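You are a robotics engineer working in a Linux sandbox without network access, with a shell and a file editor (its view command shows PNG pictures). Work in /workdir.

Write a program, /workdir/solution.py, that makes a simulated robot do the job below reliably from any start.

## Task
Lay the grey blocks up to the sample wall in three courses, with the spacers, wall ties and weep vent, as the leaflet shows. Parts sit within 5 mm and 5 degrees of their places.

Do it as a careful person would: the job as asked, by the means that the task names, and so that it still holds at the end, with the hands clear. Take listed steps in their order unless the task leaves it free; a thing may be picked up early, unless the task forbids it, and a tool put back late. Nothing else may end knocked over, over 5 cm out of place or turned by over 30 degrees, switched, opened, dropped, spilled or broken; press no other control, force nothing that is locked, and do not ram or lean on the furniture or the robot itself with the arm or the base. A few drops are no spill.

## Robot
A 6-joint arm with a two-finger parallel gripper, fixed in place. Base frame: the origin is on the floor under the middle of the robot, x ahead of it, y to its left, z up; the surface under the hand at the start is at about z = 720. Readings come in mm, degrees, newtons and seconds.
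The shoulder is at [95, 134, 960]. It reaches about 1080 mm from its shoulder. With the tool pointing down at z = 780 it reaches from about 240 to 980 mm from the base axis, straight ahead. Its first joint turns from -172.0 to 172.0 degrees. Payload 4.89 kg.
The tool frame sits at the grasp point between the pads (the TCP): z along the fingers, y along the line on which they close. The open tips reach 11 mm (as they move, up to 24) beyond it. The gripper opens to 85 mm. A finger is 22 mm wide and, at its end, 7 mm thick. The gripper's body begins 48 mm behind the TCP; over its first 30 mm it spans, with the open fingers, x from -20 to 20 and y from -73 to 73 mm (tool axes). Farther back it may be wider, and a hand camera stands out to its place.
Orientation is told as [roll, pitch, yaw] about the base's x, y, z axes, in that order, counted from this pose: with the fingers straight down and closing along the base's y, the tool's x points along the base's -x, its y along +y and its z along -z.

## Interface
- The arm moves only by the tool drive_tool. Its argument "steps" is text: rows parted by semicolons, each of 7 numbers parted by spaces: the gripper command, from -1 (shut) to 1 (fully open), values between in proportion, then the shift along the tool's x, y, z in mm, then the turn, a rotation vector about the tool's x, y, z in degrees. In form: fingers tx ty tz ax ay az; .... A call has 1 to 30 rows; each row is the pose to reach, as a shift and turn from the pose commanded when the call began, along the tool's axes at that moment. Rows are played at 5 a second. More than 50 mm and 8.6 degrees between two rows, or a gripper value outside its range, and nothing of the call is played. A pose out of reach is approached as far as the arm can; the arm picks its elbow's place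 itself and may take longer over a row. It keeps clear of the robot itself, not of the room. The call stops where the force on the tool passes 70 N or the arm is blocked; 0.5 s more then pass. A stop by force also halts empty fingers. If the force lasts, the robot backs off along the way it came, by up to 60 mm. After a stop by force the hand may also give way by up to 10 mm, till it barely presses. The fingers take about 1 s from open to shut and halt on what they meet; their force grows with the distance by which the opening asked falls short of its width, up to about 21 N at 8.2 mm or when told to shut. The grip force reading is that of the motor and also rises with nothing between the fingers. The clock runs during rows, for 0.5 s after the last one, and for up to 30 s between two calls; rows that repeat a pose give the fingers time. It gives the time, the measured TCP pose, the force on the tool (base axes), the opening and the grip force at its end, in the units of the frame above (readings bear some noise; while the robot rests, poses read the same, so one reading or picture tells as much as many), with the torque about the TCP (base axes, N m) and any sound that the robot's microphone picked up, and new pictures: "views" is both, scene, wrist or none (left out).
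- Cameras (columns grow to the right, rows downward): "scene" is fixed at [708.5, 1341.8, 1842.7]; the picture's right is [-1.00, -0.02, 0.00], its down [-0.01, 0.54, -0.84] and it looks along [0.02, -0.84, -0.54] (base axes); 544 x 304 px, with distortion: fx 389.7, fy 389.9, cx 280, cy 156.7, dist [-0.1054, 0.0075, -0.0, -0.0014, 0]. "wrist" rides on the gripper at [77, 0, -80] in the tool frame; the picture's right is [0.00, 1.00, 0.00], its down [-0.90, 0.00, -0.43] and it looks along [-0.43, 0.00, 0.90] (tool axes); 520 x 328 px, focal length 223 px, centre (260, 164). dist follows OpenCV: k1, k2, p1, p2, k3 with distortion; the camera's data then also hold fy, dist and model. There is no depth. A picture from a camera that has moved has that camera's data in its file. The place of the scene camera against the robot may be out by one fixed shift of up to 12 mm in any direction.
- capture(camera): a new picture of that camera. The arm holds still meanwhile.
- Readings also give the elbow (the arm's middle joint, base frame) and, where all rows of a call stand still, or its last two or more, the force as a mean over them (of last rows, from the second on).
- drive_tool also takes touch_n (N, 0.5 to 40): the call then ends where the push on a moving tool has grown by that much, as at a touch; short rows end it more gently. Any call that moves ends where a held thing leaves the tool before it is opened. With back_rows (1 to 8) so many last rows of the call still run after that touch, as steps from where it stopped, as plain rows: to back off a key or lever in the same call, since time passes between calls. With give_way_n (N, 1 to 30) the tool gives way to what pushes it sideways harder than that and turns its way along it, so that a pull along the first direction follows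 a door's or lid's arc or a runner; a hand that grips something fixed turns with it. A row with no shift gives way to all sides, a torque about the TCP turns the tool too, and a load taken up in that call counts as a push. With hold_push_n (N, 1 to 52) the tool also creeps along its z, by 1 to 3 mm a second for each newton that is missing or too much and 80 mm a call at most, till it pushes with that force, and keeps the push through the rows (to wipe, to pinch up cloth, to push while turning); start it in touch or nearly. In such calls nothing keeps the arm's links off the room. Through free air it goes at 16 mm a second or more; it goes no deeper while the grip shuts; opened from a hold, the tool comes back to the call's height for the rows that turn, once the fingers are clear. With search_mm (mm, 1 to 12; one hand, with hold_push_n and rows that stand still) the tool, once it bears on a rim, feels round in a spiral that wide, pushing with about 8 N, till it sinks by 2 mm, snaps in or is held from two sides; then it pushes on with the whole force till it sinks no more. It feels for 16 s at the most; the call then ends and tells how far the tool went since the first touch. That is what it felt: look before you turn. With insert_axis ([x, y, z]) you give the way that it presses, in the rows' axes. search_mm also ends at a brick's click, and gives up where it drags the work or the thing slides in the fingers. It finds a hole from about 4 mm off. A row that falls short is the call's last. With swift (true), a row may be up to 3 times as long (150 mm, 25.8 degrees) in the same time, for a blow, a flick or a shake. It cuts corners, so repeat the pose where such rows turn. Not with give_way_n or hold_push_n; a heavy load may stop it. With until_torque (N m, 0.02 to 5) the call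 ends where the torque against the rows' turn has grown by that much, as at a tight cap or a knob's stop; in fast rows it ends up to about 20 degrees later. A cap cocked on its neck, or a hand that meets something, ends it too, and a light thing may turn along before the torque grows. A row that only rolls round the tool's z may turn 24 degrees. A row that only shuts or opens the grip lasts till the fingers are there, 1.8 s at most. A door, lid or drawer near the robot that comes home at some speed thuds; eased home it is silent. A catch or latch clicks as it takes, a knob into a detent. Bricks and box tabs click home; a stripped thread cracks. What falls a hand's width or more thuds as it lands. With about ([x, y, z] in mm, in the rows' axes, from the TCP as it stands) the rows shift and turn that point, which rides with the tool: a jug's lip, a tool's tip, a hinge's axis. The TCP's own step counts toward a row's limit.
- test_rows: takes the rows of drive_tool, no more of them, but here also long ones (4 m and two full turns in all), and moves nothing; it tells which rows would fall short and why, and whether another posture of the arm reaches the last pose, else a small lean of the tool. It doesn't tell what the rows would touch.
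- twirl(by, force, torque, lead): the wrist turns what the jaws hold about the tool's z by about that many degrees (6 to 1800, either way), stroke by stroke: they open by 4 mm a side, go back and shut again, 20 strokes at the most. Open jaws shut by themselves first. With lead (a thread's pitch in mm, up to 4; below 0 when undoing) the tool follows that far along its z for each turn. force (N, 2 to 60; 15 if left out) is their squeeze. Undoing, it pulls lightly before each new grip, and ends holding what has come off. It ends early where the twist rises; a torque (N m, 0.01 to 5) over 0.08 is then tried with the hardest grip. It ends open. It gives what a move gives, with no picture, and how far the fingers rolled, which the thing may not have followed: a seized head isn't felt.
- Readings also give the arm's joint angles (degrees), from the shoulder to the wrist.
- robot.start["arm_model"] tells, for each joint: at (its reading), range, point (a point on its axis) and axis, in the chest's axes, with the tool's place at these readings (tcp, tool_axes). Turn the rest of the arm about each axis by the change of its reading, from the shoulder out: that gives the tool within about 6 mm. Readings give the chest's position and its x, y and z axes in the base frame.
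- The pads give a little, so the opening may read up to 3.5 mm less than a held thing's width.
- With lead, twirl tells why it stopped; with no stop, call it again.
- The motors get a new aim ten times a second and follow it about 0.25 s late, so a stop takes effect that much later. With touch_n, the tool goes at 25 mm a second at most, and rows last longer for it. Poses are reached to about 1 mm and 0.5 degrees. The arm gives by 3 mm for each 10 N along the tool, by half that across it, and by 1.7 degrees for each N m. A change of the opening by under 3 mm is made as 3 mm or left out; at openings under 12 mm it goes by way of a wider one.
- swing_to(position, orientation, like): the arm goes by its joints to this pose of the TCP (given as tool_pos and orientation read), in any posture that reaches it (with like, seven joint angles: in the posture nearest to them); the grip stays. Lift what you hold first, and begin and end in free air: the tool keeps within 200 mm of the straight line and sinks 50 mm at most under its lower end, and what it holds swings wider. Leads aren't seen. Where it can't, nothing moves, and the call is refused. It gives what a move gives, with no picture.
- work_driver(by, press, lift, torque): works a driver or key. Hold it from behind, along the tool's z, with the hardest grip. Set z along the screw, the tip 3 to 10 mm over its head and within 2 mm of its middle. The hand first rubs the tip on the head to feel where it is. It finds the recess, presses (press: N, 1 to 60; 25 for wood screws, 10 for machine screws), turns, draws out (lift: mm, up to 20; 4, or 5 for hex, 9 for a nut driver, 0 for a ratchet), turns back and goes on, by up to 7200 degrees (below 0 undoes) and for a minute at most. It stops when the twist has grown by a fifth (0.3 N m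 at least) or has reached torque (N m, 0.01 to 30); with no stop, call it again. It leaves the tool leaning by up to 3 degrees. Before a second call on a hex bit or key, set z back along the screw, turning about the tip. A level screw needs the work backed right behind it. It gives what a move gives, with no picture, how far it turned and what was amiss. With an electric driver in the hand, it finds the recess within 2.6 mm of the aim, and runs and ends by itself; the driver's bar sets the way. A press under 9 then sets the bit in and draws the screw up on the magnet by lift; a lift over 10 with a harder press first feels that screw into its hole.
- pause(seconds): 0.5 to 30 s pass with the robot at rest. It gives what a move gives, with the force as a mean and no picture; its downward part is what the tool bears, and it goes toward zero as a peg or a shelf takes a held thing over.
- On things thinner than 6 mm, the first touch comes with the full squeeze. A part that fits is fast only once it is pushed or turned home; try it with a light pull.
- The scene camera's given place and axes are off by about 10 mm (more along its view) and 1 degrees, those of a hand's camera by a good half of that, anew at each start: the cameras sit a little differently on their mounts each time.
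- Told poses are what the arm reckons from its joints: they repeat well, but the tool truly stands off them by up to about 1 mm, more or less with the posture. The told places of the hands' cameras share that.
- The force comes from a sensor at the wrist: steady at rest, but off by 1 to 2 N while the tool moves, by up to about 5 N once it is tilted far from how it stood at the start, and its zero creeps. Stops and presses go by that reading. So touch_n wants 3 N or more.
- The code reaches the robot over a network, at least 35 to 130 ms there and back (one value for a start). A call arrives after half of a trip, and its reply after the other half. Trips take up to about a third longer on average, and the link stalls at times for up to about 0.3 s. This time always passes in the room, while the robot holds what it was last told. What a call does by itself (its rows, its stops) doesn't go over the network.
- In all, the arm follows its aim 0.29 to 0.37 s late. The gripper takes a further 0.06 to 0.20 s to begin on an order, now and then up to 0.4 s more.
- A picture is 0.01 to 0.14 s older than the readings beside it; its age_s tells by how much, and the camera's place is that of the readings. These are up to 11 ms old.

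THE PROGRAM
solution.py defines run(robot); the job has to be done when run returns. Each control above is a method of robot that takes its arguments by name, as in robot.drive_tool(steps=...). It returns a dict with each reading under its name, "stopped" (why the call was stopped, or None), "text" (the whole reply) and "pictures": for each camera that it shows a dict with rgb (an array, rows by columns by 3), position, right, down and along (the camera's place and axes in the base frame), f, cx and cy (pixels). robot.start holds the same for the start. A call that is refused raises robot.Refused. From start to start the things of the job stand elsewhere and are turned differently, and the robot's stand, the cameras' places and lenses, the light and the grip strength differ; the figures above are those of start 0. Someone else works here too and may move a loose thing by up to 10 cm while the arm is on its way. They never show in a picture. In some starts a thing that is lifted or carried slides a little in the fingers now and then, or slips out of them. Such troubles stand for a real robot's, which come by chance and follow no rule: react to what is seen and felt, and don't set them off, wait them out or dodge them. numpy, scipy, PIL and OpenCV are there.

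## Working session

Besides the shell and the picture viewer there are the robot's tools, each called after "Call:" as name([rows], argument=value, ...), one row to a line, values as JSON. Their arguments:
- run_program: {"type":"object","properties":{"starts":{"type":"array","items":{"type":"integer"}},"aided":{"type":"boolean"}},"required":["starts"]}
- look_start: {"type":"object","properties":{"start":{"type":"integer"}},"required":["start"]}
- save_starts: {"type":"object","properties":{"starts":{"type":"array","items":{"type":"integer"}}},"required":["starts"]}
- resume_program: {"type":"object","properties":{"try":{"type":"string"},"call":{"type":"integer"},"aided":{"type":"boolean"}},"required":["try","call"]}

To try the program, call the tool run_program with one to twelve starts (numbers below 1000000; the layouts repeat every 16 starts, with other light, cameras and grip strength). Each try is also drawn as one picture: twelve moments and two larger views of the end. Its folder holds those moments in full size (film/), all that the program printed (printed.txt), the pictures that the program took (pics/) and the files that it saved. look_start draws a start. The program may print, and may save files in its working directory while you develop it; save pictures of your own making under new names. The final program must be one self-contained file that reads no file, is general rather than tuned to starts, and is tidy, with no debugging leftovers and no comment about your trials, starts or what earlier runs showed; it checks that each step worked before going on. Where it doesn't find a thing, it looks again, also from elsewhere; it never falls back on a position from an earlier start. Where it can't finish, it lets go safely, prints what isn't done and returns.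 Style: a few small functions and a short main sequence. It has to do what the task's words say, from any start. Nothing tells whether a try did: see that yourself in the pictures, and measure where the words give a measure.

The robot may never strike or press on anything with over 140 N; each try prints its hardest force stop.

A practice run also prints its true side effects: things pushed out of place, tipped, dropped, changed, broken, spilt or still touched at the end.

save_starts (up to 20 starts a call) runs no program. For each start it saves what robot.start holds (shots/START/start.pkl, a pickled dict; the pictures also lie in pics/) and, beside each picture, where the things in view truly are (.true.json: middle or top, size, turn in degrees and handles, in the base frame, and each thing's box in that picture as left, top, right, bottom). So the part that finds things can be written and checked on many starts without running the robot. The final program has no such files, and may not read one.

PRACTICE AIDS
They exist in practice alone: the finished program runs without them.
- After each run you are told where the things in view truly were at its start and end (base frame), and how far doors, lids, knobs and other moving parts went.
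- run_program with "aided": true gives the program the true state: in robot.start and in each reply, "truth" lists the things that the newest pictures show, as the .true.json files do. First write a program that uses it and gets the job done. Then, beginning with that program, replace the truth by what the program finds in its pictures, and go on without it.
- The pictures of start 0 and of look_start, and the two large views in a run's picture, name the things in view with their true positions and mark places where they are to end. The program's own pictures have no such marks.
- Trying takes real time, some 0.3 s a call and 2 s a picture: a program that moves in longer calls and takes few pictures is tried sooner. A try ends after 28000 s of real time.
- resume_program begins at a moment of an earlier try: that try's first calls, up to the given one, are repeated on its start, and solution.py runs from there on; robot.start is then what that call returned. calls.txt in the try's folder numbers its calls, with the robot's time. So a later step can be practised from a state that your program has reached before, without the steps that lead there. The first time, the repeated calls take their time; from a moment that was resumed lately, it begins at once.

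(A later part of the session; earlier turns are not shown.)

View /workdir/v/scene0.png

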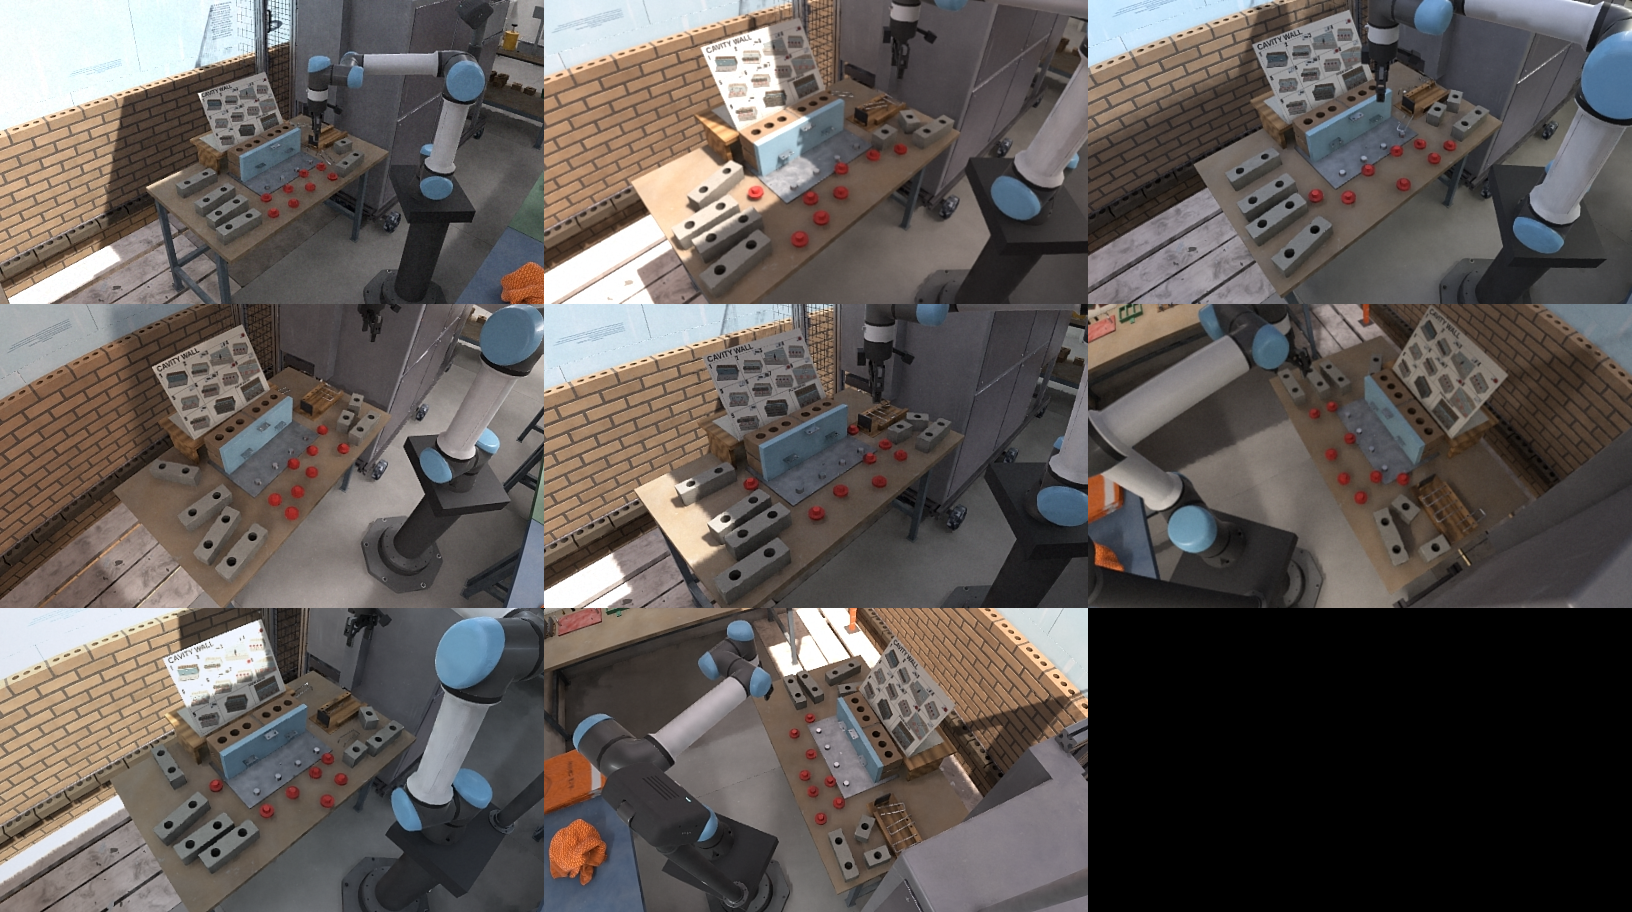

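View /workdir/v/wrist0.png

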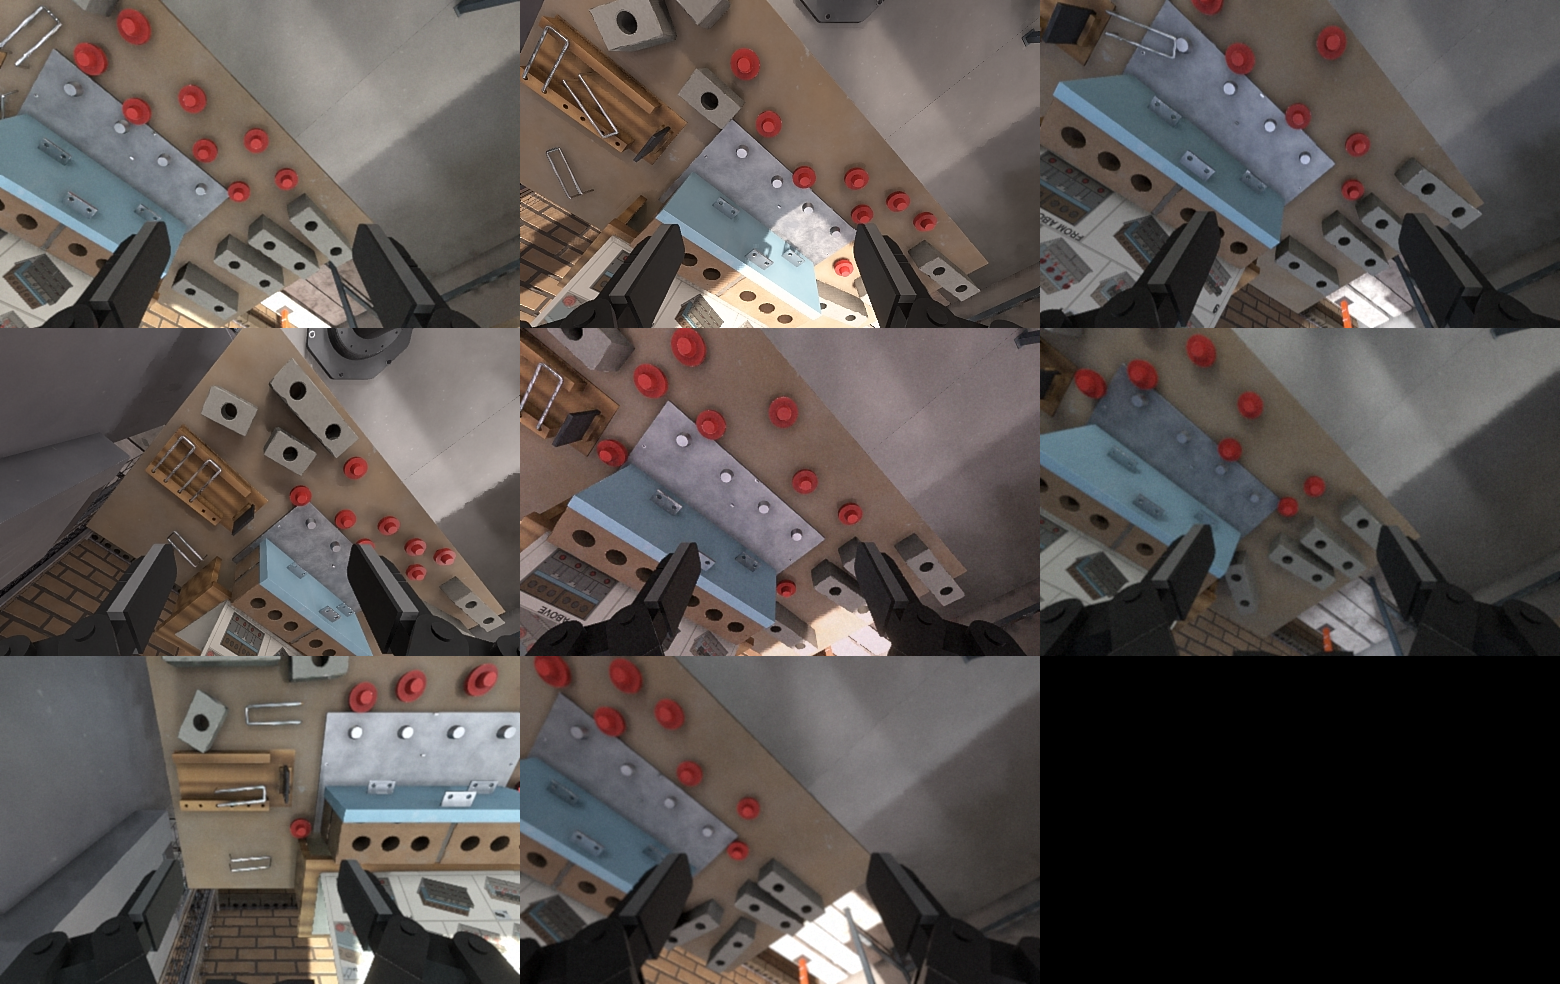

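```bash
cd /workdir; cat > solution.py <<'EOF'
import numpy as np, json
from scipy.spatial.transform import Rotation as Rot
R0=np.diag([-1.,1,-1])
def rpy(R): return Rot.from_matrix(R@R0.T).as_euler('xyz',degrees=True).tolist()
def Rof(o): return Rot.from_euler('xyz',o,degrees=True).as_matrix()@R0
def run(robot):
    s=robot.start
    c=s['pictures']['wrist']; R=Rof(s['orientation'])
    C=R.T@np.array([c['right'],c['down'],c['along']]).T; t=R.T@(c['position']-np.array(s['tool_pos']))
    print(C,t)
    def view(target,yaw,pitch,dist):
        # camera looks along yaw, pitch below horizontal
        y,p=np.radians([yaw,pitch])
        al=np.array([np.cos(y)*np.cos(p),np.sin(y)*np.cos(p),-np.sin(p)])
        right=np.array([-np.sin(y),np.cos(y),0]); down=np.cross(al,right)
        Rt=np.array([right,down,al]).T@C.T
        pos=np.array(target)-dist*al-Rt@t
        try:
            r=robot.swing_to(position=pos.tolist(),orientation=rpy(Rt))
            print(pos.round(),np.round(rpy(Rt)),r['text'].replace('\n',' | '))
            r=robot.capture(camera='wrist')
            print(r['text'].replace('\n',' | '))
            if 'truth' in r: print([ (x['name'],x['centre'],x['size'],x['yaw'],x['tilt']) for x in r['truth'] if x['name'] not in('joint spacer','slim block')])
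        except robot.Refused as e: print('refused',e)
    view([660,-280,800],-45,75,420)
    view([860,-480,950],-45,50,300)
    view([480,-550,730],-45,80,330)
EOF
cat > v/show.py <<'EOF'
import sys,cv2,numpy as np
def tile(paths,out,cols=2,scale=1.5,rot=False):
    ims=[cv2.imread(p) for p in paths]
    if rot: ims=[i[::-1,::-1].copy() for i in ims]
    ims=[cv2.resize(i,None,fx=scale,fy=scale,interpolation=cv2.INTER_CUBIC) for i in ims]
    for i,p in zip(ims,paths): cv2.putText(i,p.split('/')[-1][:12],(5,15),0,0.5,(0,255,255),1)
    H=max(i.shape[0] for i in ims); W=max(i.shape[1] for i in ims)
    ims=[cv2.copyMakeBorder(i,0,H-i.shape[0],0,W-i.shape[1],0) for i in ims]
    while len(ims)%cols: ims.append(np.zeros_like(ims[0]))
    cv2.imwrite(out,np.vstack([np.hstack(ims[r:r+cols]) for r in range(0,len(ims),cols)]))
if __name__=='__main__':
    tile(sys.argv[4:],'/workdir/v/a.png',int(sys.argv[1]),float(sys.argv[2]),sys.argv[3]=='r')
EOF
```

```text
(no output)
```

Call:
run_program(starts=[0], aided=true)

```text
start 0: the program ran to its end; ended at 5 s after 6 calls; force stops 0; side effects: none; picture: runs/002_start0/film.png
truly, at the start (base frame, mm): slim block middle [863.0, 157.0, 748.0], turned -138.0 degrees; slim block middle [344.0, -306.0, 748.0], turned -131.0 degrees; joint spacer middle [760.0, -39.0, 739.0], turned -144.0 degrees; joint spacer middle [726.0, 66.0, 739.0], turned -127.0 degrees; joint spacer middle [638.0, -1.0, 739.0], turned -152.0 degrees; joint spacer middle [661.0, -106.0, 739.0], turned -27.0 degrees; slim half block middle [358.0, -473.0, 748.0], turned -145.0 degrees; slim block middle [919.0, 70.0, 748.0], turned -131.0 degrees; slim half block middle [631.0, -660.0, 748.0], turned -52.0 degrees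; joint spacer middle [557.0, -119.0, 739.0], turned 19.0 degrees; joint spacer middle [492.0, -289.0, 739.0], turned -48.0 degrees; joint spacer middle [444.0, -202.0, 739.0], turned -43.0 degrees; joint spacer middle [582.0, -229.0, 739.0], turned -107.0 degrees; slim block middle [984.0, -15.0, 748.0], turned -131.0 degrees; slim block middle [1089.0, -139.0, 748.0], turned -135.0 degrees; wall tie middle [460.0, -387.0, 723.0], turned -141.0 degrees
truly, at the end (base frame, mm): slim block middle [863.0, 157.0, 748.0], turned -138.0 degrees; slim block middle [344.0, -306.0, 748.0], turned -131.0 degrees; joint spacer middle [760.0, -39.0, 739.0], turned -144.0 degrees; joint spacer middle [726.0, 66.0, 739.0], turned -127.0 degrees; joint spacer middle [638.0, -1.0, 739.0], turned -152.0 degrees; joint spacer middle [661.0, -106.0, 739.0], turned -27.0 degrees; slim half block middle [358.0, -473.0, 748.0], turned -145.0 degrees; slim block middle [919.0, 70.0, 748.0], turned -131.0 degrees; slim half block middle [631.0, -660.0, 748.0], turned -52.0 degrees; joint spacer middle [557.0, -119.0, 739.0], turned 19.0 degrees; joint spacer middle [492.0, -289.0, 739.0], turned -48.0 degrees; joint spacer middle [444.0, -202.0, 739.0], turned -43.0 degrees; joint spacer middle [582.0, -229.0, 739.0], turned -107.0 degrees; slim block middle [984.0, -15.0, 748.0], turned -131.0 degrees; slim block middle [1089.0, -139.0, 748.0], turned -135.0 degrees; wall tie middle [539.0, -739.0, 723.0], turned -74.0 degrees
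[[-3.54668436e-04 -9.03202639e-01 -4.29199346e-01]
 [ 1.00000219e+00  2.54801200e-05 -8.27286786e-04]
 [ 8.45333475e-04 -4.29200609e-01  9.03199932e-01]] [ 76.80145382   0.90662971 -80.59854039]
[ 626. -247. 1113.] [  0.  10. -45.] time_s: 1.5 | tool_pos: [625.8, -247.7, 1112.1] | orientation: [0.2, 10.6, -45.1] | ft_force: [0.3, -0.7, 0.0] | torque: [0.08, 0.03, 0.0] | opening: 85.1 | grip_force: 0.0 | joint angles: [-36.9, 21.4, 0.0, 66.8, 77.7, 88.3, 8.1] | elbow: [188.0, -86.8, 1356.0] | chest position: [0.1, -0.0, 960.0] | chest axes: [[1.0, -0.0003, 0.0], [0.0003, 1.0, 0.0001], [0.0, -0.0001, 1.0]]
taken
[('slim half block', [358.0, -473.0, 748.0], [92.0, 56.0, 57.0], -145.0, 0), ('slim half block', [631.0, -660.0, 748.0], [92.0, 56.0, 57.0], -52.0, 0), ('wall tie', [539.0, -739.0, 723.0], [37.0, 112.0, 33.0], -74.0, 15)]
[ 790. -411. 1121.] [  0. -15. -45.] time_s: 3.8 | tool_pos: [789.9, -411.0, 1121.9] | orientation: [0.1, -14.7, -44.9] | ft_force: [-0.1, -0.5, -0.4] | torque: [0.04, 0.0, 0.0] | opening: 85.1 | grip_force: 0.0 | joint angles: [-38.1, 41.5, 0.0, 40.7, 96.9, 91.6, 6.5] | elbow: [286.0, -168.0, 1278.0] | chest position: [-0.0, 0.2, 960.0] | chest axes: [[1.0, 0.0, 0.0], [0.0, 1.0, 0.0], [0.0, 0.0, 1.0]]
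taken
[('slim half block', [358.0, -473.0, 748.0], [92.0, 56.0, 57.0], -145.0, 0), ('slim half block', [631.0, -660.0, 748.0], [92.0, 56.0, 57.0], -52.0, 0), ('wall tie', [539.0, -739.0, 723.0], [37.0, 112.0, 33.0], -74.0, 15)]
[ 476. -547.  957.] [  0.  15. -45.] time_s: 5.2 | tool_pos: [474.8, -547.7, 958.0] | orientation: [0.3, 15.1, -44.9] | ft_force: [-0.3, -0.5, -0.4] | torque: [0.11, -0.03, -0.01] | opening: 85.1 | grip_force: 0.1 | joint angles: [-62.6, 37.3, 0.0, 64.7, 87.5, 94.3, -17.1] | elbow: [184.9, -225.1, 1298.2] | chest position: [-0.1, 0.1, 960.0] | chest axes: [[1.0, -0.0004, 0.0], [0.0004, 1.0, 0.0], [0.0, 0.0, 1.0]]
taken
[('slim half block', [358.0, -473.0, 748.0], [92.0, 56.0, 57.0], -145.0, 0), ('slim half block', [631.0, -660.0, 748.0], [92.0, 56.0, 57.0], -52.0, 0), ('wall tie', [539.0, -739.0, 723.0], [37.0, 112.0, 33.0], -74.0, 15)]
```

```bash
cd /workdir; ls -R runs/002_start0 | head -60; cat runs/002_start0/calls.txt; python3 v/show.py 1 2.6 r runs/002_start0/pics/*_wrist.png; cat runs/002_start0/pics/*wrist*.json | head -c 1500
```

```text
runs/002_start0:
calls.txt
film
film.png
pics
printed.txt
solution.py

runs/002_start0/film:
00_0s.png
01_0s.png
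02_0s.png
03_5s.png
04_5s.png
05_5s.png
06_5s.png
07_5s.png
08_5s.png
09_5s.png
10_5s.png
11_5s.png

runs/002_start0/pics:
000_scene.json
000_scene.png
000_wrist.json
000_wrist.png
002_wrist.json
002_wrist.png
004_wrist.json
004_wrist.png
007_wrist.json
007_wrist.png
1 1.5 s swing_to
2 1.5 s capture
3 3.8 s swing_to
4 3.9 s capture
5 5.2 s swing_to
6 5.3 s capture
{"position": [483.4, 9.8, 1180.0], "right": [0.0021, 1.0, 0.0009], "down": [0.9032, -0.0023, 0.4292], "along": [0.4292, 0.0, -0.9032], "f": 222.7, "cx": 260.0, "cy": 164.0, "age_s": 0.024}{"position": [582.7, -203.8, 1205.9], "right": [0.71, 0.7042, 0.0029], "down": [0.6797, -0.6863, 0.2589], "along": [0.1843, -0.1819, -0.9659], "f": 222.7, "cx": 260.0, "cy": 164.0, "age_s": 0.02}{"position": [723.0, -343.4, 1180.5], "right": [0.7058, 0.7084, 0.0011], "down": [0.5407, -0.5398, 0.6452], "along": [0.4576, -0.4547, -0.7641], "f": 222.7, "cx": 260.0, "cy": 164.0, "age_s": 0.027}{"position": [437.1, -509.4, 1055.7], "right": [0.7069, 0.7073, 0.0036], "down": [0.6954, -0.6959, 0.179], "along": [0.1291, -0.1239, -0.9838], "f": 222.7, "cx": 260.0, "cy": 164.0, "age_s": 0.037}
```

```bash
cd /workdir; python3 v/show.py 1 3 r runs/002_start0/pics/004_wrist.png; cp v/a.png v/b.png; python3 v/show.py 2 1.8 r runs/002_start0/pics/00[27]_wrist.png
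```

```text
(no output)
```

View /workdir/v/b.png

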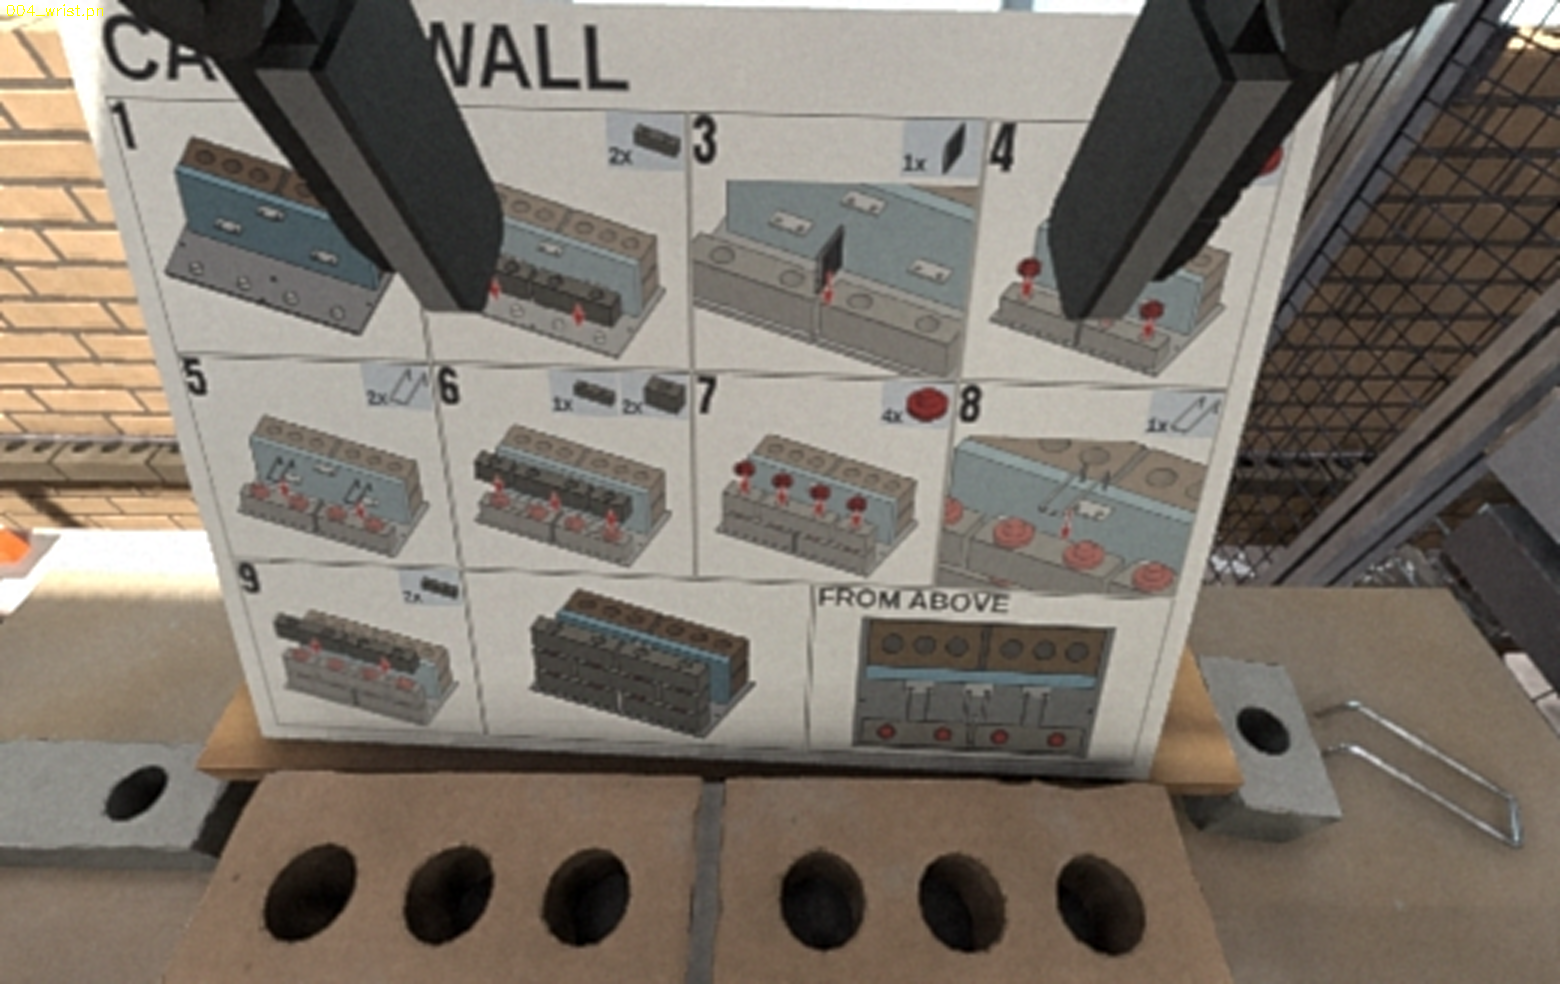

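View /workdir/v/a.png

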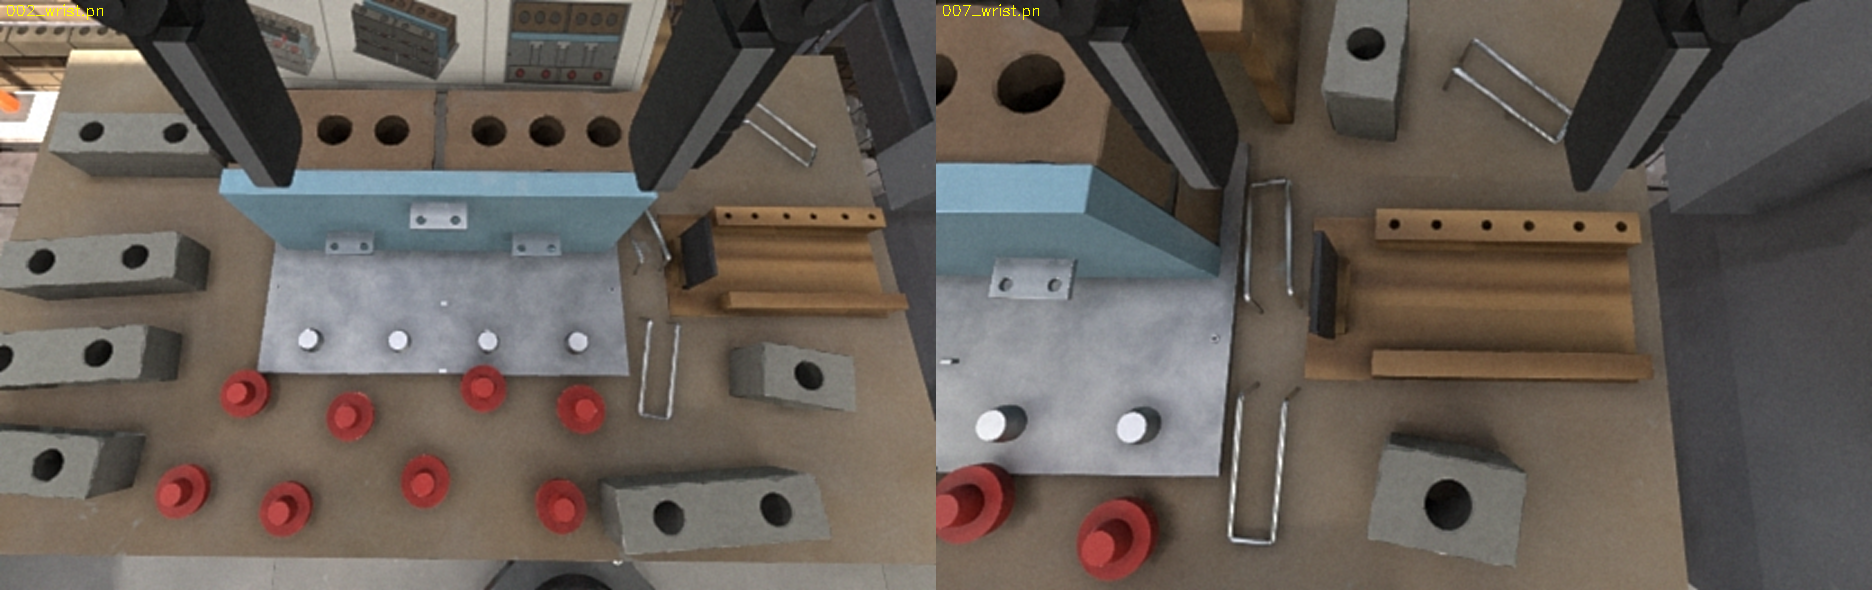

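View /workdir/runs/002_start0/film.png

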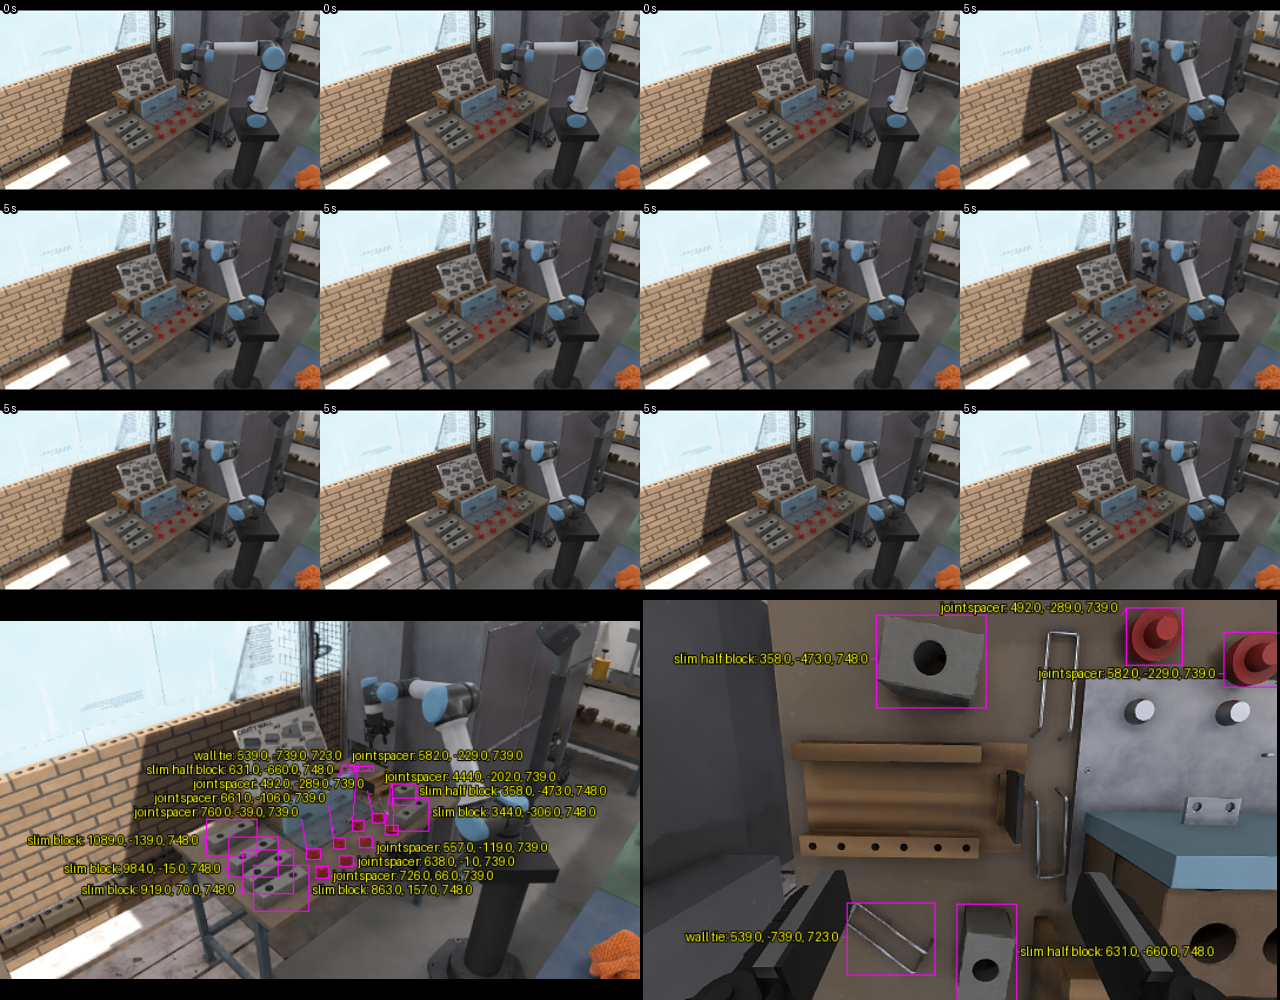

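```bash
cd /workdir; cat > v/cam.py <<'EOF'
import json,cv2,numpy as np
class Cam:
    def __init__(s,path):
        d=json.load(open(path.replace('.png','.json'))); s.d=d
        s.p=np.array(d['position']); s.R=np.array([d['right'],d['down'],d['along']]).T
        s.f=d['f']; s.c=np.array([d['cx'],d['cy']]); s.im=cv2.imread(path)
    def ray(s,uv): return s.R@np.append((np.array(uv,float)-s.c)/s.f,1)
    def at(s,uv,z):
        r=s.ray(uv); return s.p+r*(z-s.p[2])/r[2]
    def proj(s,P):
        q=(np.array(P)-s.p)@s.R; return q[...,:2]/q[...,2:]*s.f+s.c
def tri(cams,uvs):
    A=np.zeros((3,3));b=np.zeros(3)
    for c,uv in zip(cams,uvs):
        r=c.ray(uv); r/=np.linalg.norm(r); M=np.eye(3)-np.outer(r,r); A+=M;b+=M@c.p
    return np.linalg.solve(A,b)
EOF
cd v; python3 -c "
from cam import *
a=Cam('../runs/002_start0/pics/002_wrist.png'); b=Cam('../runs/002_start0/pics/007_wrist.png')
f=lambda x,y,o=0:(519.5-(x-o)/1.8,327.5-y/1.8)
for p,q in [((487,341),(990,425)),((577,342),(1131,427)),((520,247),(1006,285)),((551,247),(1055,286)),((728,216),(1394,224)),((873,217),(1622,227)),((809,376),(1447,503)),((710,218),(1331,232))]:
    print(tri([a,b],[f(*p),f(*q,936)]).round(1))
for p in [(309,340),(398,340),(487,341),(577,342)]: print(a.at(f(*p),745).round(1))
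"
```

```text
[ 617.  -267.3  755. ]
[ 544.1 -338.1  754.2]
[ 658.8 -360.4  797.4]
[ 634.6 -383.5  798.7]
[ 515.5 -577.2  766.7]
[ 392.3 -696.5  767.3]
[ 356.3 -468.1  786.6]
[ 533.  -535.9  796.6]
[ 762.  -123.1  745. ]
[ 688.9 -195.6  745. ]
[ 615.  -267.1  745. ]
[ 540.5 -339.3  745. ]
```

```bash
cd /workdir; cat > solution.py <<'EOF'
import numpy as np, json
from scipy.spatial.transform import Rotation as Rot
R0=np.diag([-1.,1,-1])
def rpy(R): return Rot.from_matrix(R@R0.T).as_euler('xyz',degrees=True).tolist()
def Rof(o): return Rot.from_euler('xyz',o,degrees=True).as_matrix()@R0
def run(robot):
    s=robot.start
    c=s['pictures']['wrist']; R=Rof(s['orientation'])
    C=R.T@np.array([c['right'],c['down'],c['along']]).T; t=R.T@(c['position']-np.array(s['tool_pos']))
    st={'r':s}
    def go(pos,Rt):
        r=st['r']; Rm=Rof(r['orientation']); d=Rm.T@(np.array(pos)-r['tool_pos']); w=Rot.from_matrix(Rm.T@Rt).as_rotvec(degrees=True)
        n=int(max(np.linalg.norm(d)/45,np.linalg.norm(w)/8))+1
        rows=[[1,*(d*k/n),*(w*k/n)] for k in list(range(1,n+1))+[n,n]]
        st['r']=robot.drive_tool(steps=';'.join(' '.join('%.2f'%x for x in row) for row in rows))
        print(np.round(pos,1),np.round(rpy(Rt),1),st['r']['text'].replace('\n',' | ')[:250])
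    def view(target,yaw,pitch,dist,up=True):
        y,p=np.radians([yaw,pitch])
        al=np.array([np.cos(y)*np.cos(p),np.sin(y)*np.cos(p),-np.sin(p)])
        right=np.array([-np.sin(y),np.cos(y),0]); down=np.cross(al,right)
        Rt=np.array([right,down,al]).T@C.T
        pos=np.array(target)-dist*al-Rt@t
        if up:
            go([*st['r']['tool_pos'][:2],max(1000,st['r']['tool_pos'][2])],Rof(st['r']['orientation']))
            go([*pos[:2],max(1000,pos[2])],Rt)
        go(pos,Rt)
        r=robot.capture(camera='wrist')
    O=np.array([652,-231,0]); u=np.array([-.7071,-.7071,0]); v=np.array([.7071,-.7071,0])
    W=lambda a,b,z:O+a*u+b*v+[0,0,z]
    view(W(0,0,740),-45,65,200)
    view(W(0,20,760),-45,40,260)
    view(W(0,20,740),-45,88,230)
    view(W(0,-90,740),-45,40,170)
    view(W(300,130,760),-45,65,190)
    view(W(300,130,760),-135,65,190)
    view(W(300,130,760),0,60,220)
    view(W(300,130,760),45,60,200)
    view(W(250,-30,730),-135,50,170)
    view(W(250,-30,730),-45,80,170)
    view(W(70,310,1000),-45,40,190)
    view(W(-70,310,1000),-45,40,190,False)
    view(W(-70,290,950),-45,50,190,False)
    view(W(100,290,950),-45,50,190,False)
EOF
```

```text
(no output)
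```

Call:
run_program(starts=[0])

```text
start 0: the program ran to its end; ended at 77 s after 50 calls; force stops 0; side effects: none; picture: runs/003_start0/film.png
truly, at the start (base frame, mm): slim block middle [863.0, 157.0, 748.0], turned -138.0 degrees; slim block middle [344.0, -306.0, 748.0], turned -131.0 degrees; joint spacer middle [760.0, -39.0, 739.0], turned -144.0 degrees; joint spacer middle [726.0, 66.0, 739.0], turned -127.0 degrees; joint spacer middle [638.0, -1.0, 739.0], turned -152.0 degrees; joint spacer middle [661.0, -106.0, 739.0], turned -27.0 degrees; slim half block middle [358.0, -473.0, 748.0], turned -145.0 degrees; slim block middle [919.0, 70.0, 748.0], turned -131.0 degrees; slim half block middle [631.0, -660.0, 748.0], turned -52.0 degrees; joint spacer middle [557.0, -119.0, 739.0], turned 19.0 degrees; joint spacer middle [492.0, -289.0, 739.0], turned -48.0 degrees; joint spacer middle [444.0, -202.0, 739.0], turned -43.0 degrees; joint spacer middle [582.0, -229.0, 739.0], turned -107.0 degrees; slim block middle [984.0, -15.0, 748.0], turned -131.0 degrees; slim block middle [1089.0, -139.0, 748.0], turned -135.0 degrees; wall tie middle [460.0, -387.0, 723.0], turned -141.0 degrees
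truly, at the end (base frame, mm): slim block middle [863.0, 157.0, 748.0], turned -138.0 degrees; slim block middle [344.0, -306.0, 748.0], turned -131.0 degrees; joint spacer middle [760.0, -39.0, 739.0], turned -144.0 degrees; joint spacer middle [726.0, 66.0, 739.0], turned -127.0 degrees; joint spacer middle [638.0, -1.0, 739.0], turned -152.0 degrees; joint spacer middle [661.0, -106.0, 739.0], turned -27.0 degrees; slim half block middle [358.0, -473.0, 748.0], turned -145.0 degrees; slim block middle [919.0, 70.0, 748.0], turned -131.0 degrees; slim half block middle [631.0, -660.0, 748.0], turned -52.0 degrees; joint spacer middle [557.0, -119.0, 739.0], turned 19.0 degrees; joint spacer middle [492.0, -289.0, 739.0], turned -48.0 degrees; joint spacer middle [444.0, -202.0, 739.0], turned -43.0 degrees; joint spacer middle [513.0, -202.0, 739.0], turned -105.0 degrees; slim block middle [984.0, -15.0, 748.0], turned -131.0 degrees; slim block middle [1089.0, -139.0, 748.0], turned -135.0 degrees; wall tie middle [539.0, -739.0, 723.0], turned -74.0 degrees
.4, -0.3] | mean force: [0.21, -0.55, -0.22] | torque: [0.06, -0.01, 0.01] | opening: 85.1 | grip_force: 0.1 | joint angles: [-57.4, 26.6, 0.0, 76.
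[ 469.8 -403.5 1000. ] [  0.1  15.4 -45. ] time_s: 63.4 | tool_pos: [469.4, -403.4, 1000.1] | orientation: [0.0, 15.6, -45.0] | ft_force: [-0.7, -0.5, -0.1] | mean force: [-0.39, -0.68, -0.17] | torque: [0.11, -0.14, -0.01] | opening: 85.1 | grip_force: 0.0 | joint angles: [-56.7, 20.6, 0.0, 
[ 469.8 -403.5  799.3] [  0.1  15.4 -45. ] time_s: 65.5 | tool_pos: [470.3, -404.1, 799.1] | orientation: [0.1, 15.2, -45.0] | ft_force: [-0.3, -1.0, 0.3] | mean force: [-0.08, -1.07, -0.26] | torque: [0.14, -0.07, 0.0] | opening: 85.1 | grip_force: 0.0 | joint angles: [-56.7, 33.2, 0.0, 97.8
[ 470.3 -404.1 1000. ] [  0.1  15.2 -45. ] time_s: 67.7 | tool_pos: [470.8, -404.4, 1000.3] | orientation: [0.1, 15.2, -45.0] | ft_force: [0.1, -0.5, -0.3] | mean force: [-0.29, -0.1, 0.44] | torque: [0.1, -0.01, 0.03] | opening: 85.1 | grip_force: 0.1 | joint angles: [-56.7, 20.6, 0.0, 83.8,
[ 791.3 -470.4 1080.8] [  0.  -24.6 -45. ] time_s: 70.3 | tool_pos: [791.4, -468.6, 1079.9] | orientation: [-0.1, -24.3, -44.7] | ft_force: [0.0, -0.3, 0.3] | mean force: [0.72, -0.8, 0.81] | torque: [0.03, 0.02, 0.02] | opening: 85.1 | grip_force: 0.1 | joint angles: [-41.1, 40.8, 0.0, 52.5,
[ 791.3 -470.4 1080.8] [  0.  -24.6 -45. ] time_s: 71.6 | tool_pos: [791.4, -470.8, 1080.9] | orientation: [0.3, -24.7, -44.9] | ft_force: [-0.3, -0.1, 0.8] | mean force: [-0.37, -0.24, 0.7] | torque: [0.02, 0.03, 0.01] | opening: 85.1 | grip_force: 0.0 | joint angles: [-41.3, 40.7, 0.0, 52.7
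[ 890.3 -371.5 1080.8] [  0.  -24.6 -45. ] time_s: 73.5 | tool_pos: [890.8, -371.6, 1080.1] | orientation: [-0.2, -24.7, -45.2] | ft_force: [0.0, -1.2, 0.6] | mean force: [0.41, -0.72, 0.65] | torque: [0.16, 0.05, 0.03] | opening: 85.1 | grip_force: 0.1 | joint angles: [-30.9, 49.5, 0.0, 37.1
[ 886.5 -367.7 1036.9] [  0.  -14.6 -45. ] time_s: 75.1 | tool_pos: [886.4, -367.5, 1037.3] | orientation: [-0.1, -14.6, -44.9] | ft_force: [0.9, -0.9, 0.5] | mean force: [0.7, -0.23, 0.39] | torque: [0.13, 0.15, -0.01] | opening: 85.1 | grip_force: 0.0 | joint angles: [-31.6, 55.7, 0.0, 27.3
[ 766.3 -487.9 1036.9] [  0.  -14.6 -45. ] time_s: 77.0 | tool_pos: [766.6, -488.7, 1036.4] | orientation: [-0.1, -14.7, -44.9] | ft_force: [0.9, -0.8, 0.3] | mean force: [0.25, -0.73, 0.19] | torque: [0.11, 0.16, -0.02] | opening: 85.1 | grip_force: 0.0 | joint angles: [-43.5, 44.8, 0.0, 47.
```

```bash
cd /workdir; P=($(ls runs/003_start0/pics/*_wrist.png)); echo ${P[@]##*/}; python3 v/show.py 2 1.8 r ${P[@]:1:4}; cp v/a.png v/b.png;  python3 v/show.py 2 1.8 r ${P[@]:5:6}; cp v/a.png v/c.png; python3 v/show.py 2 1.8 r ${P[@]:11:4}
```

```text
000_wrist.png 005_wrist.png 010_wrist.png 015_wrist.png 020_wrist.png 025_wrist.png 030_wrist.png 035_wrist.png 040_wrist.png 045_wrist.png 050_wrist.png 055_wrist.png 057_wrist.png 059_wrist.png 062_wrist.png
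```

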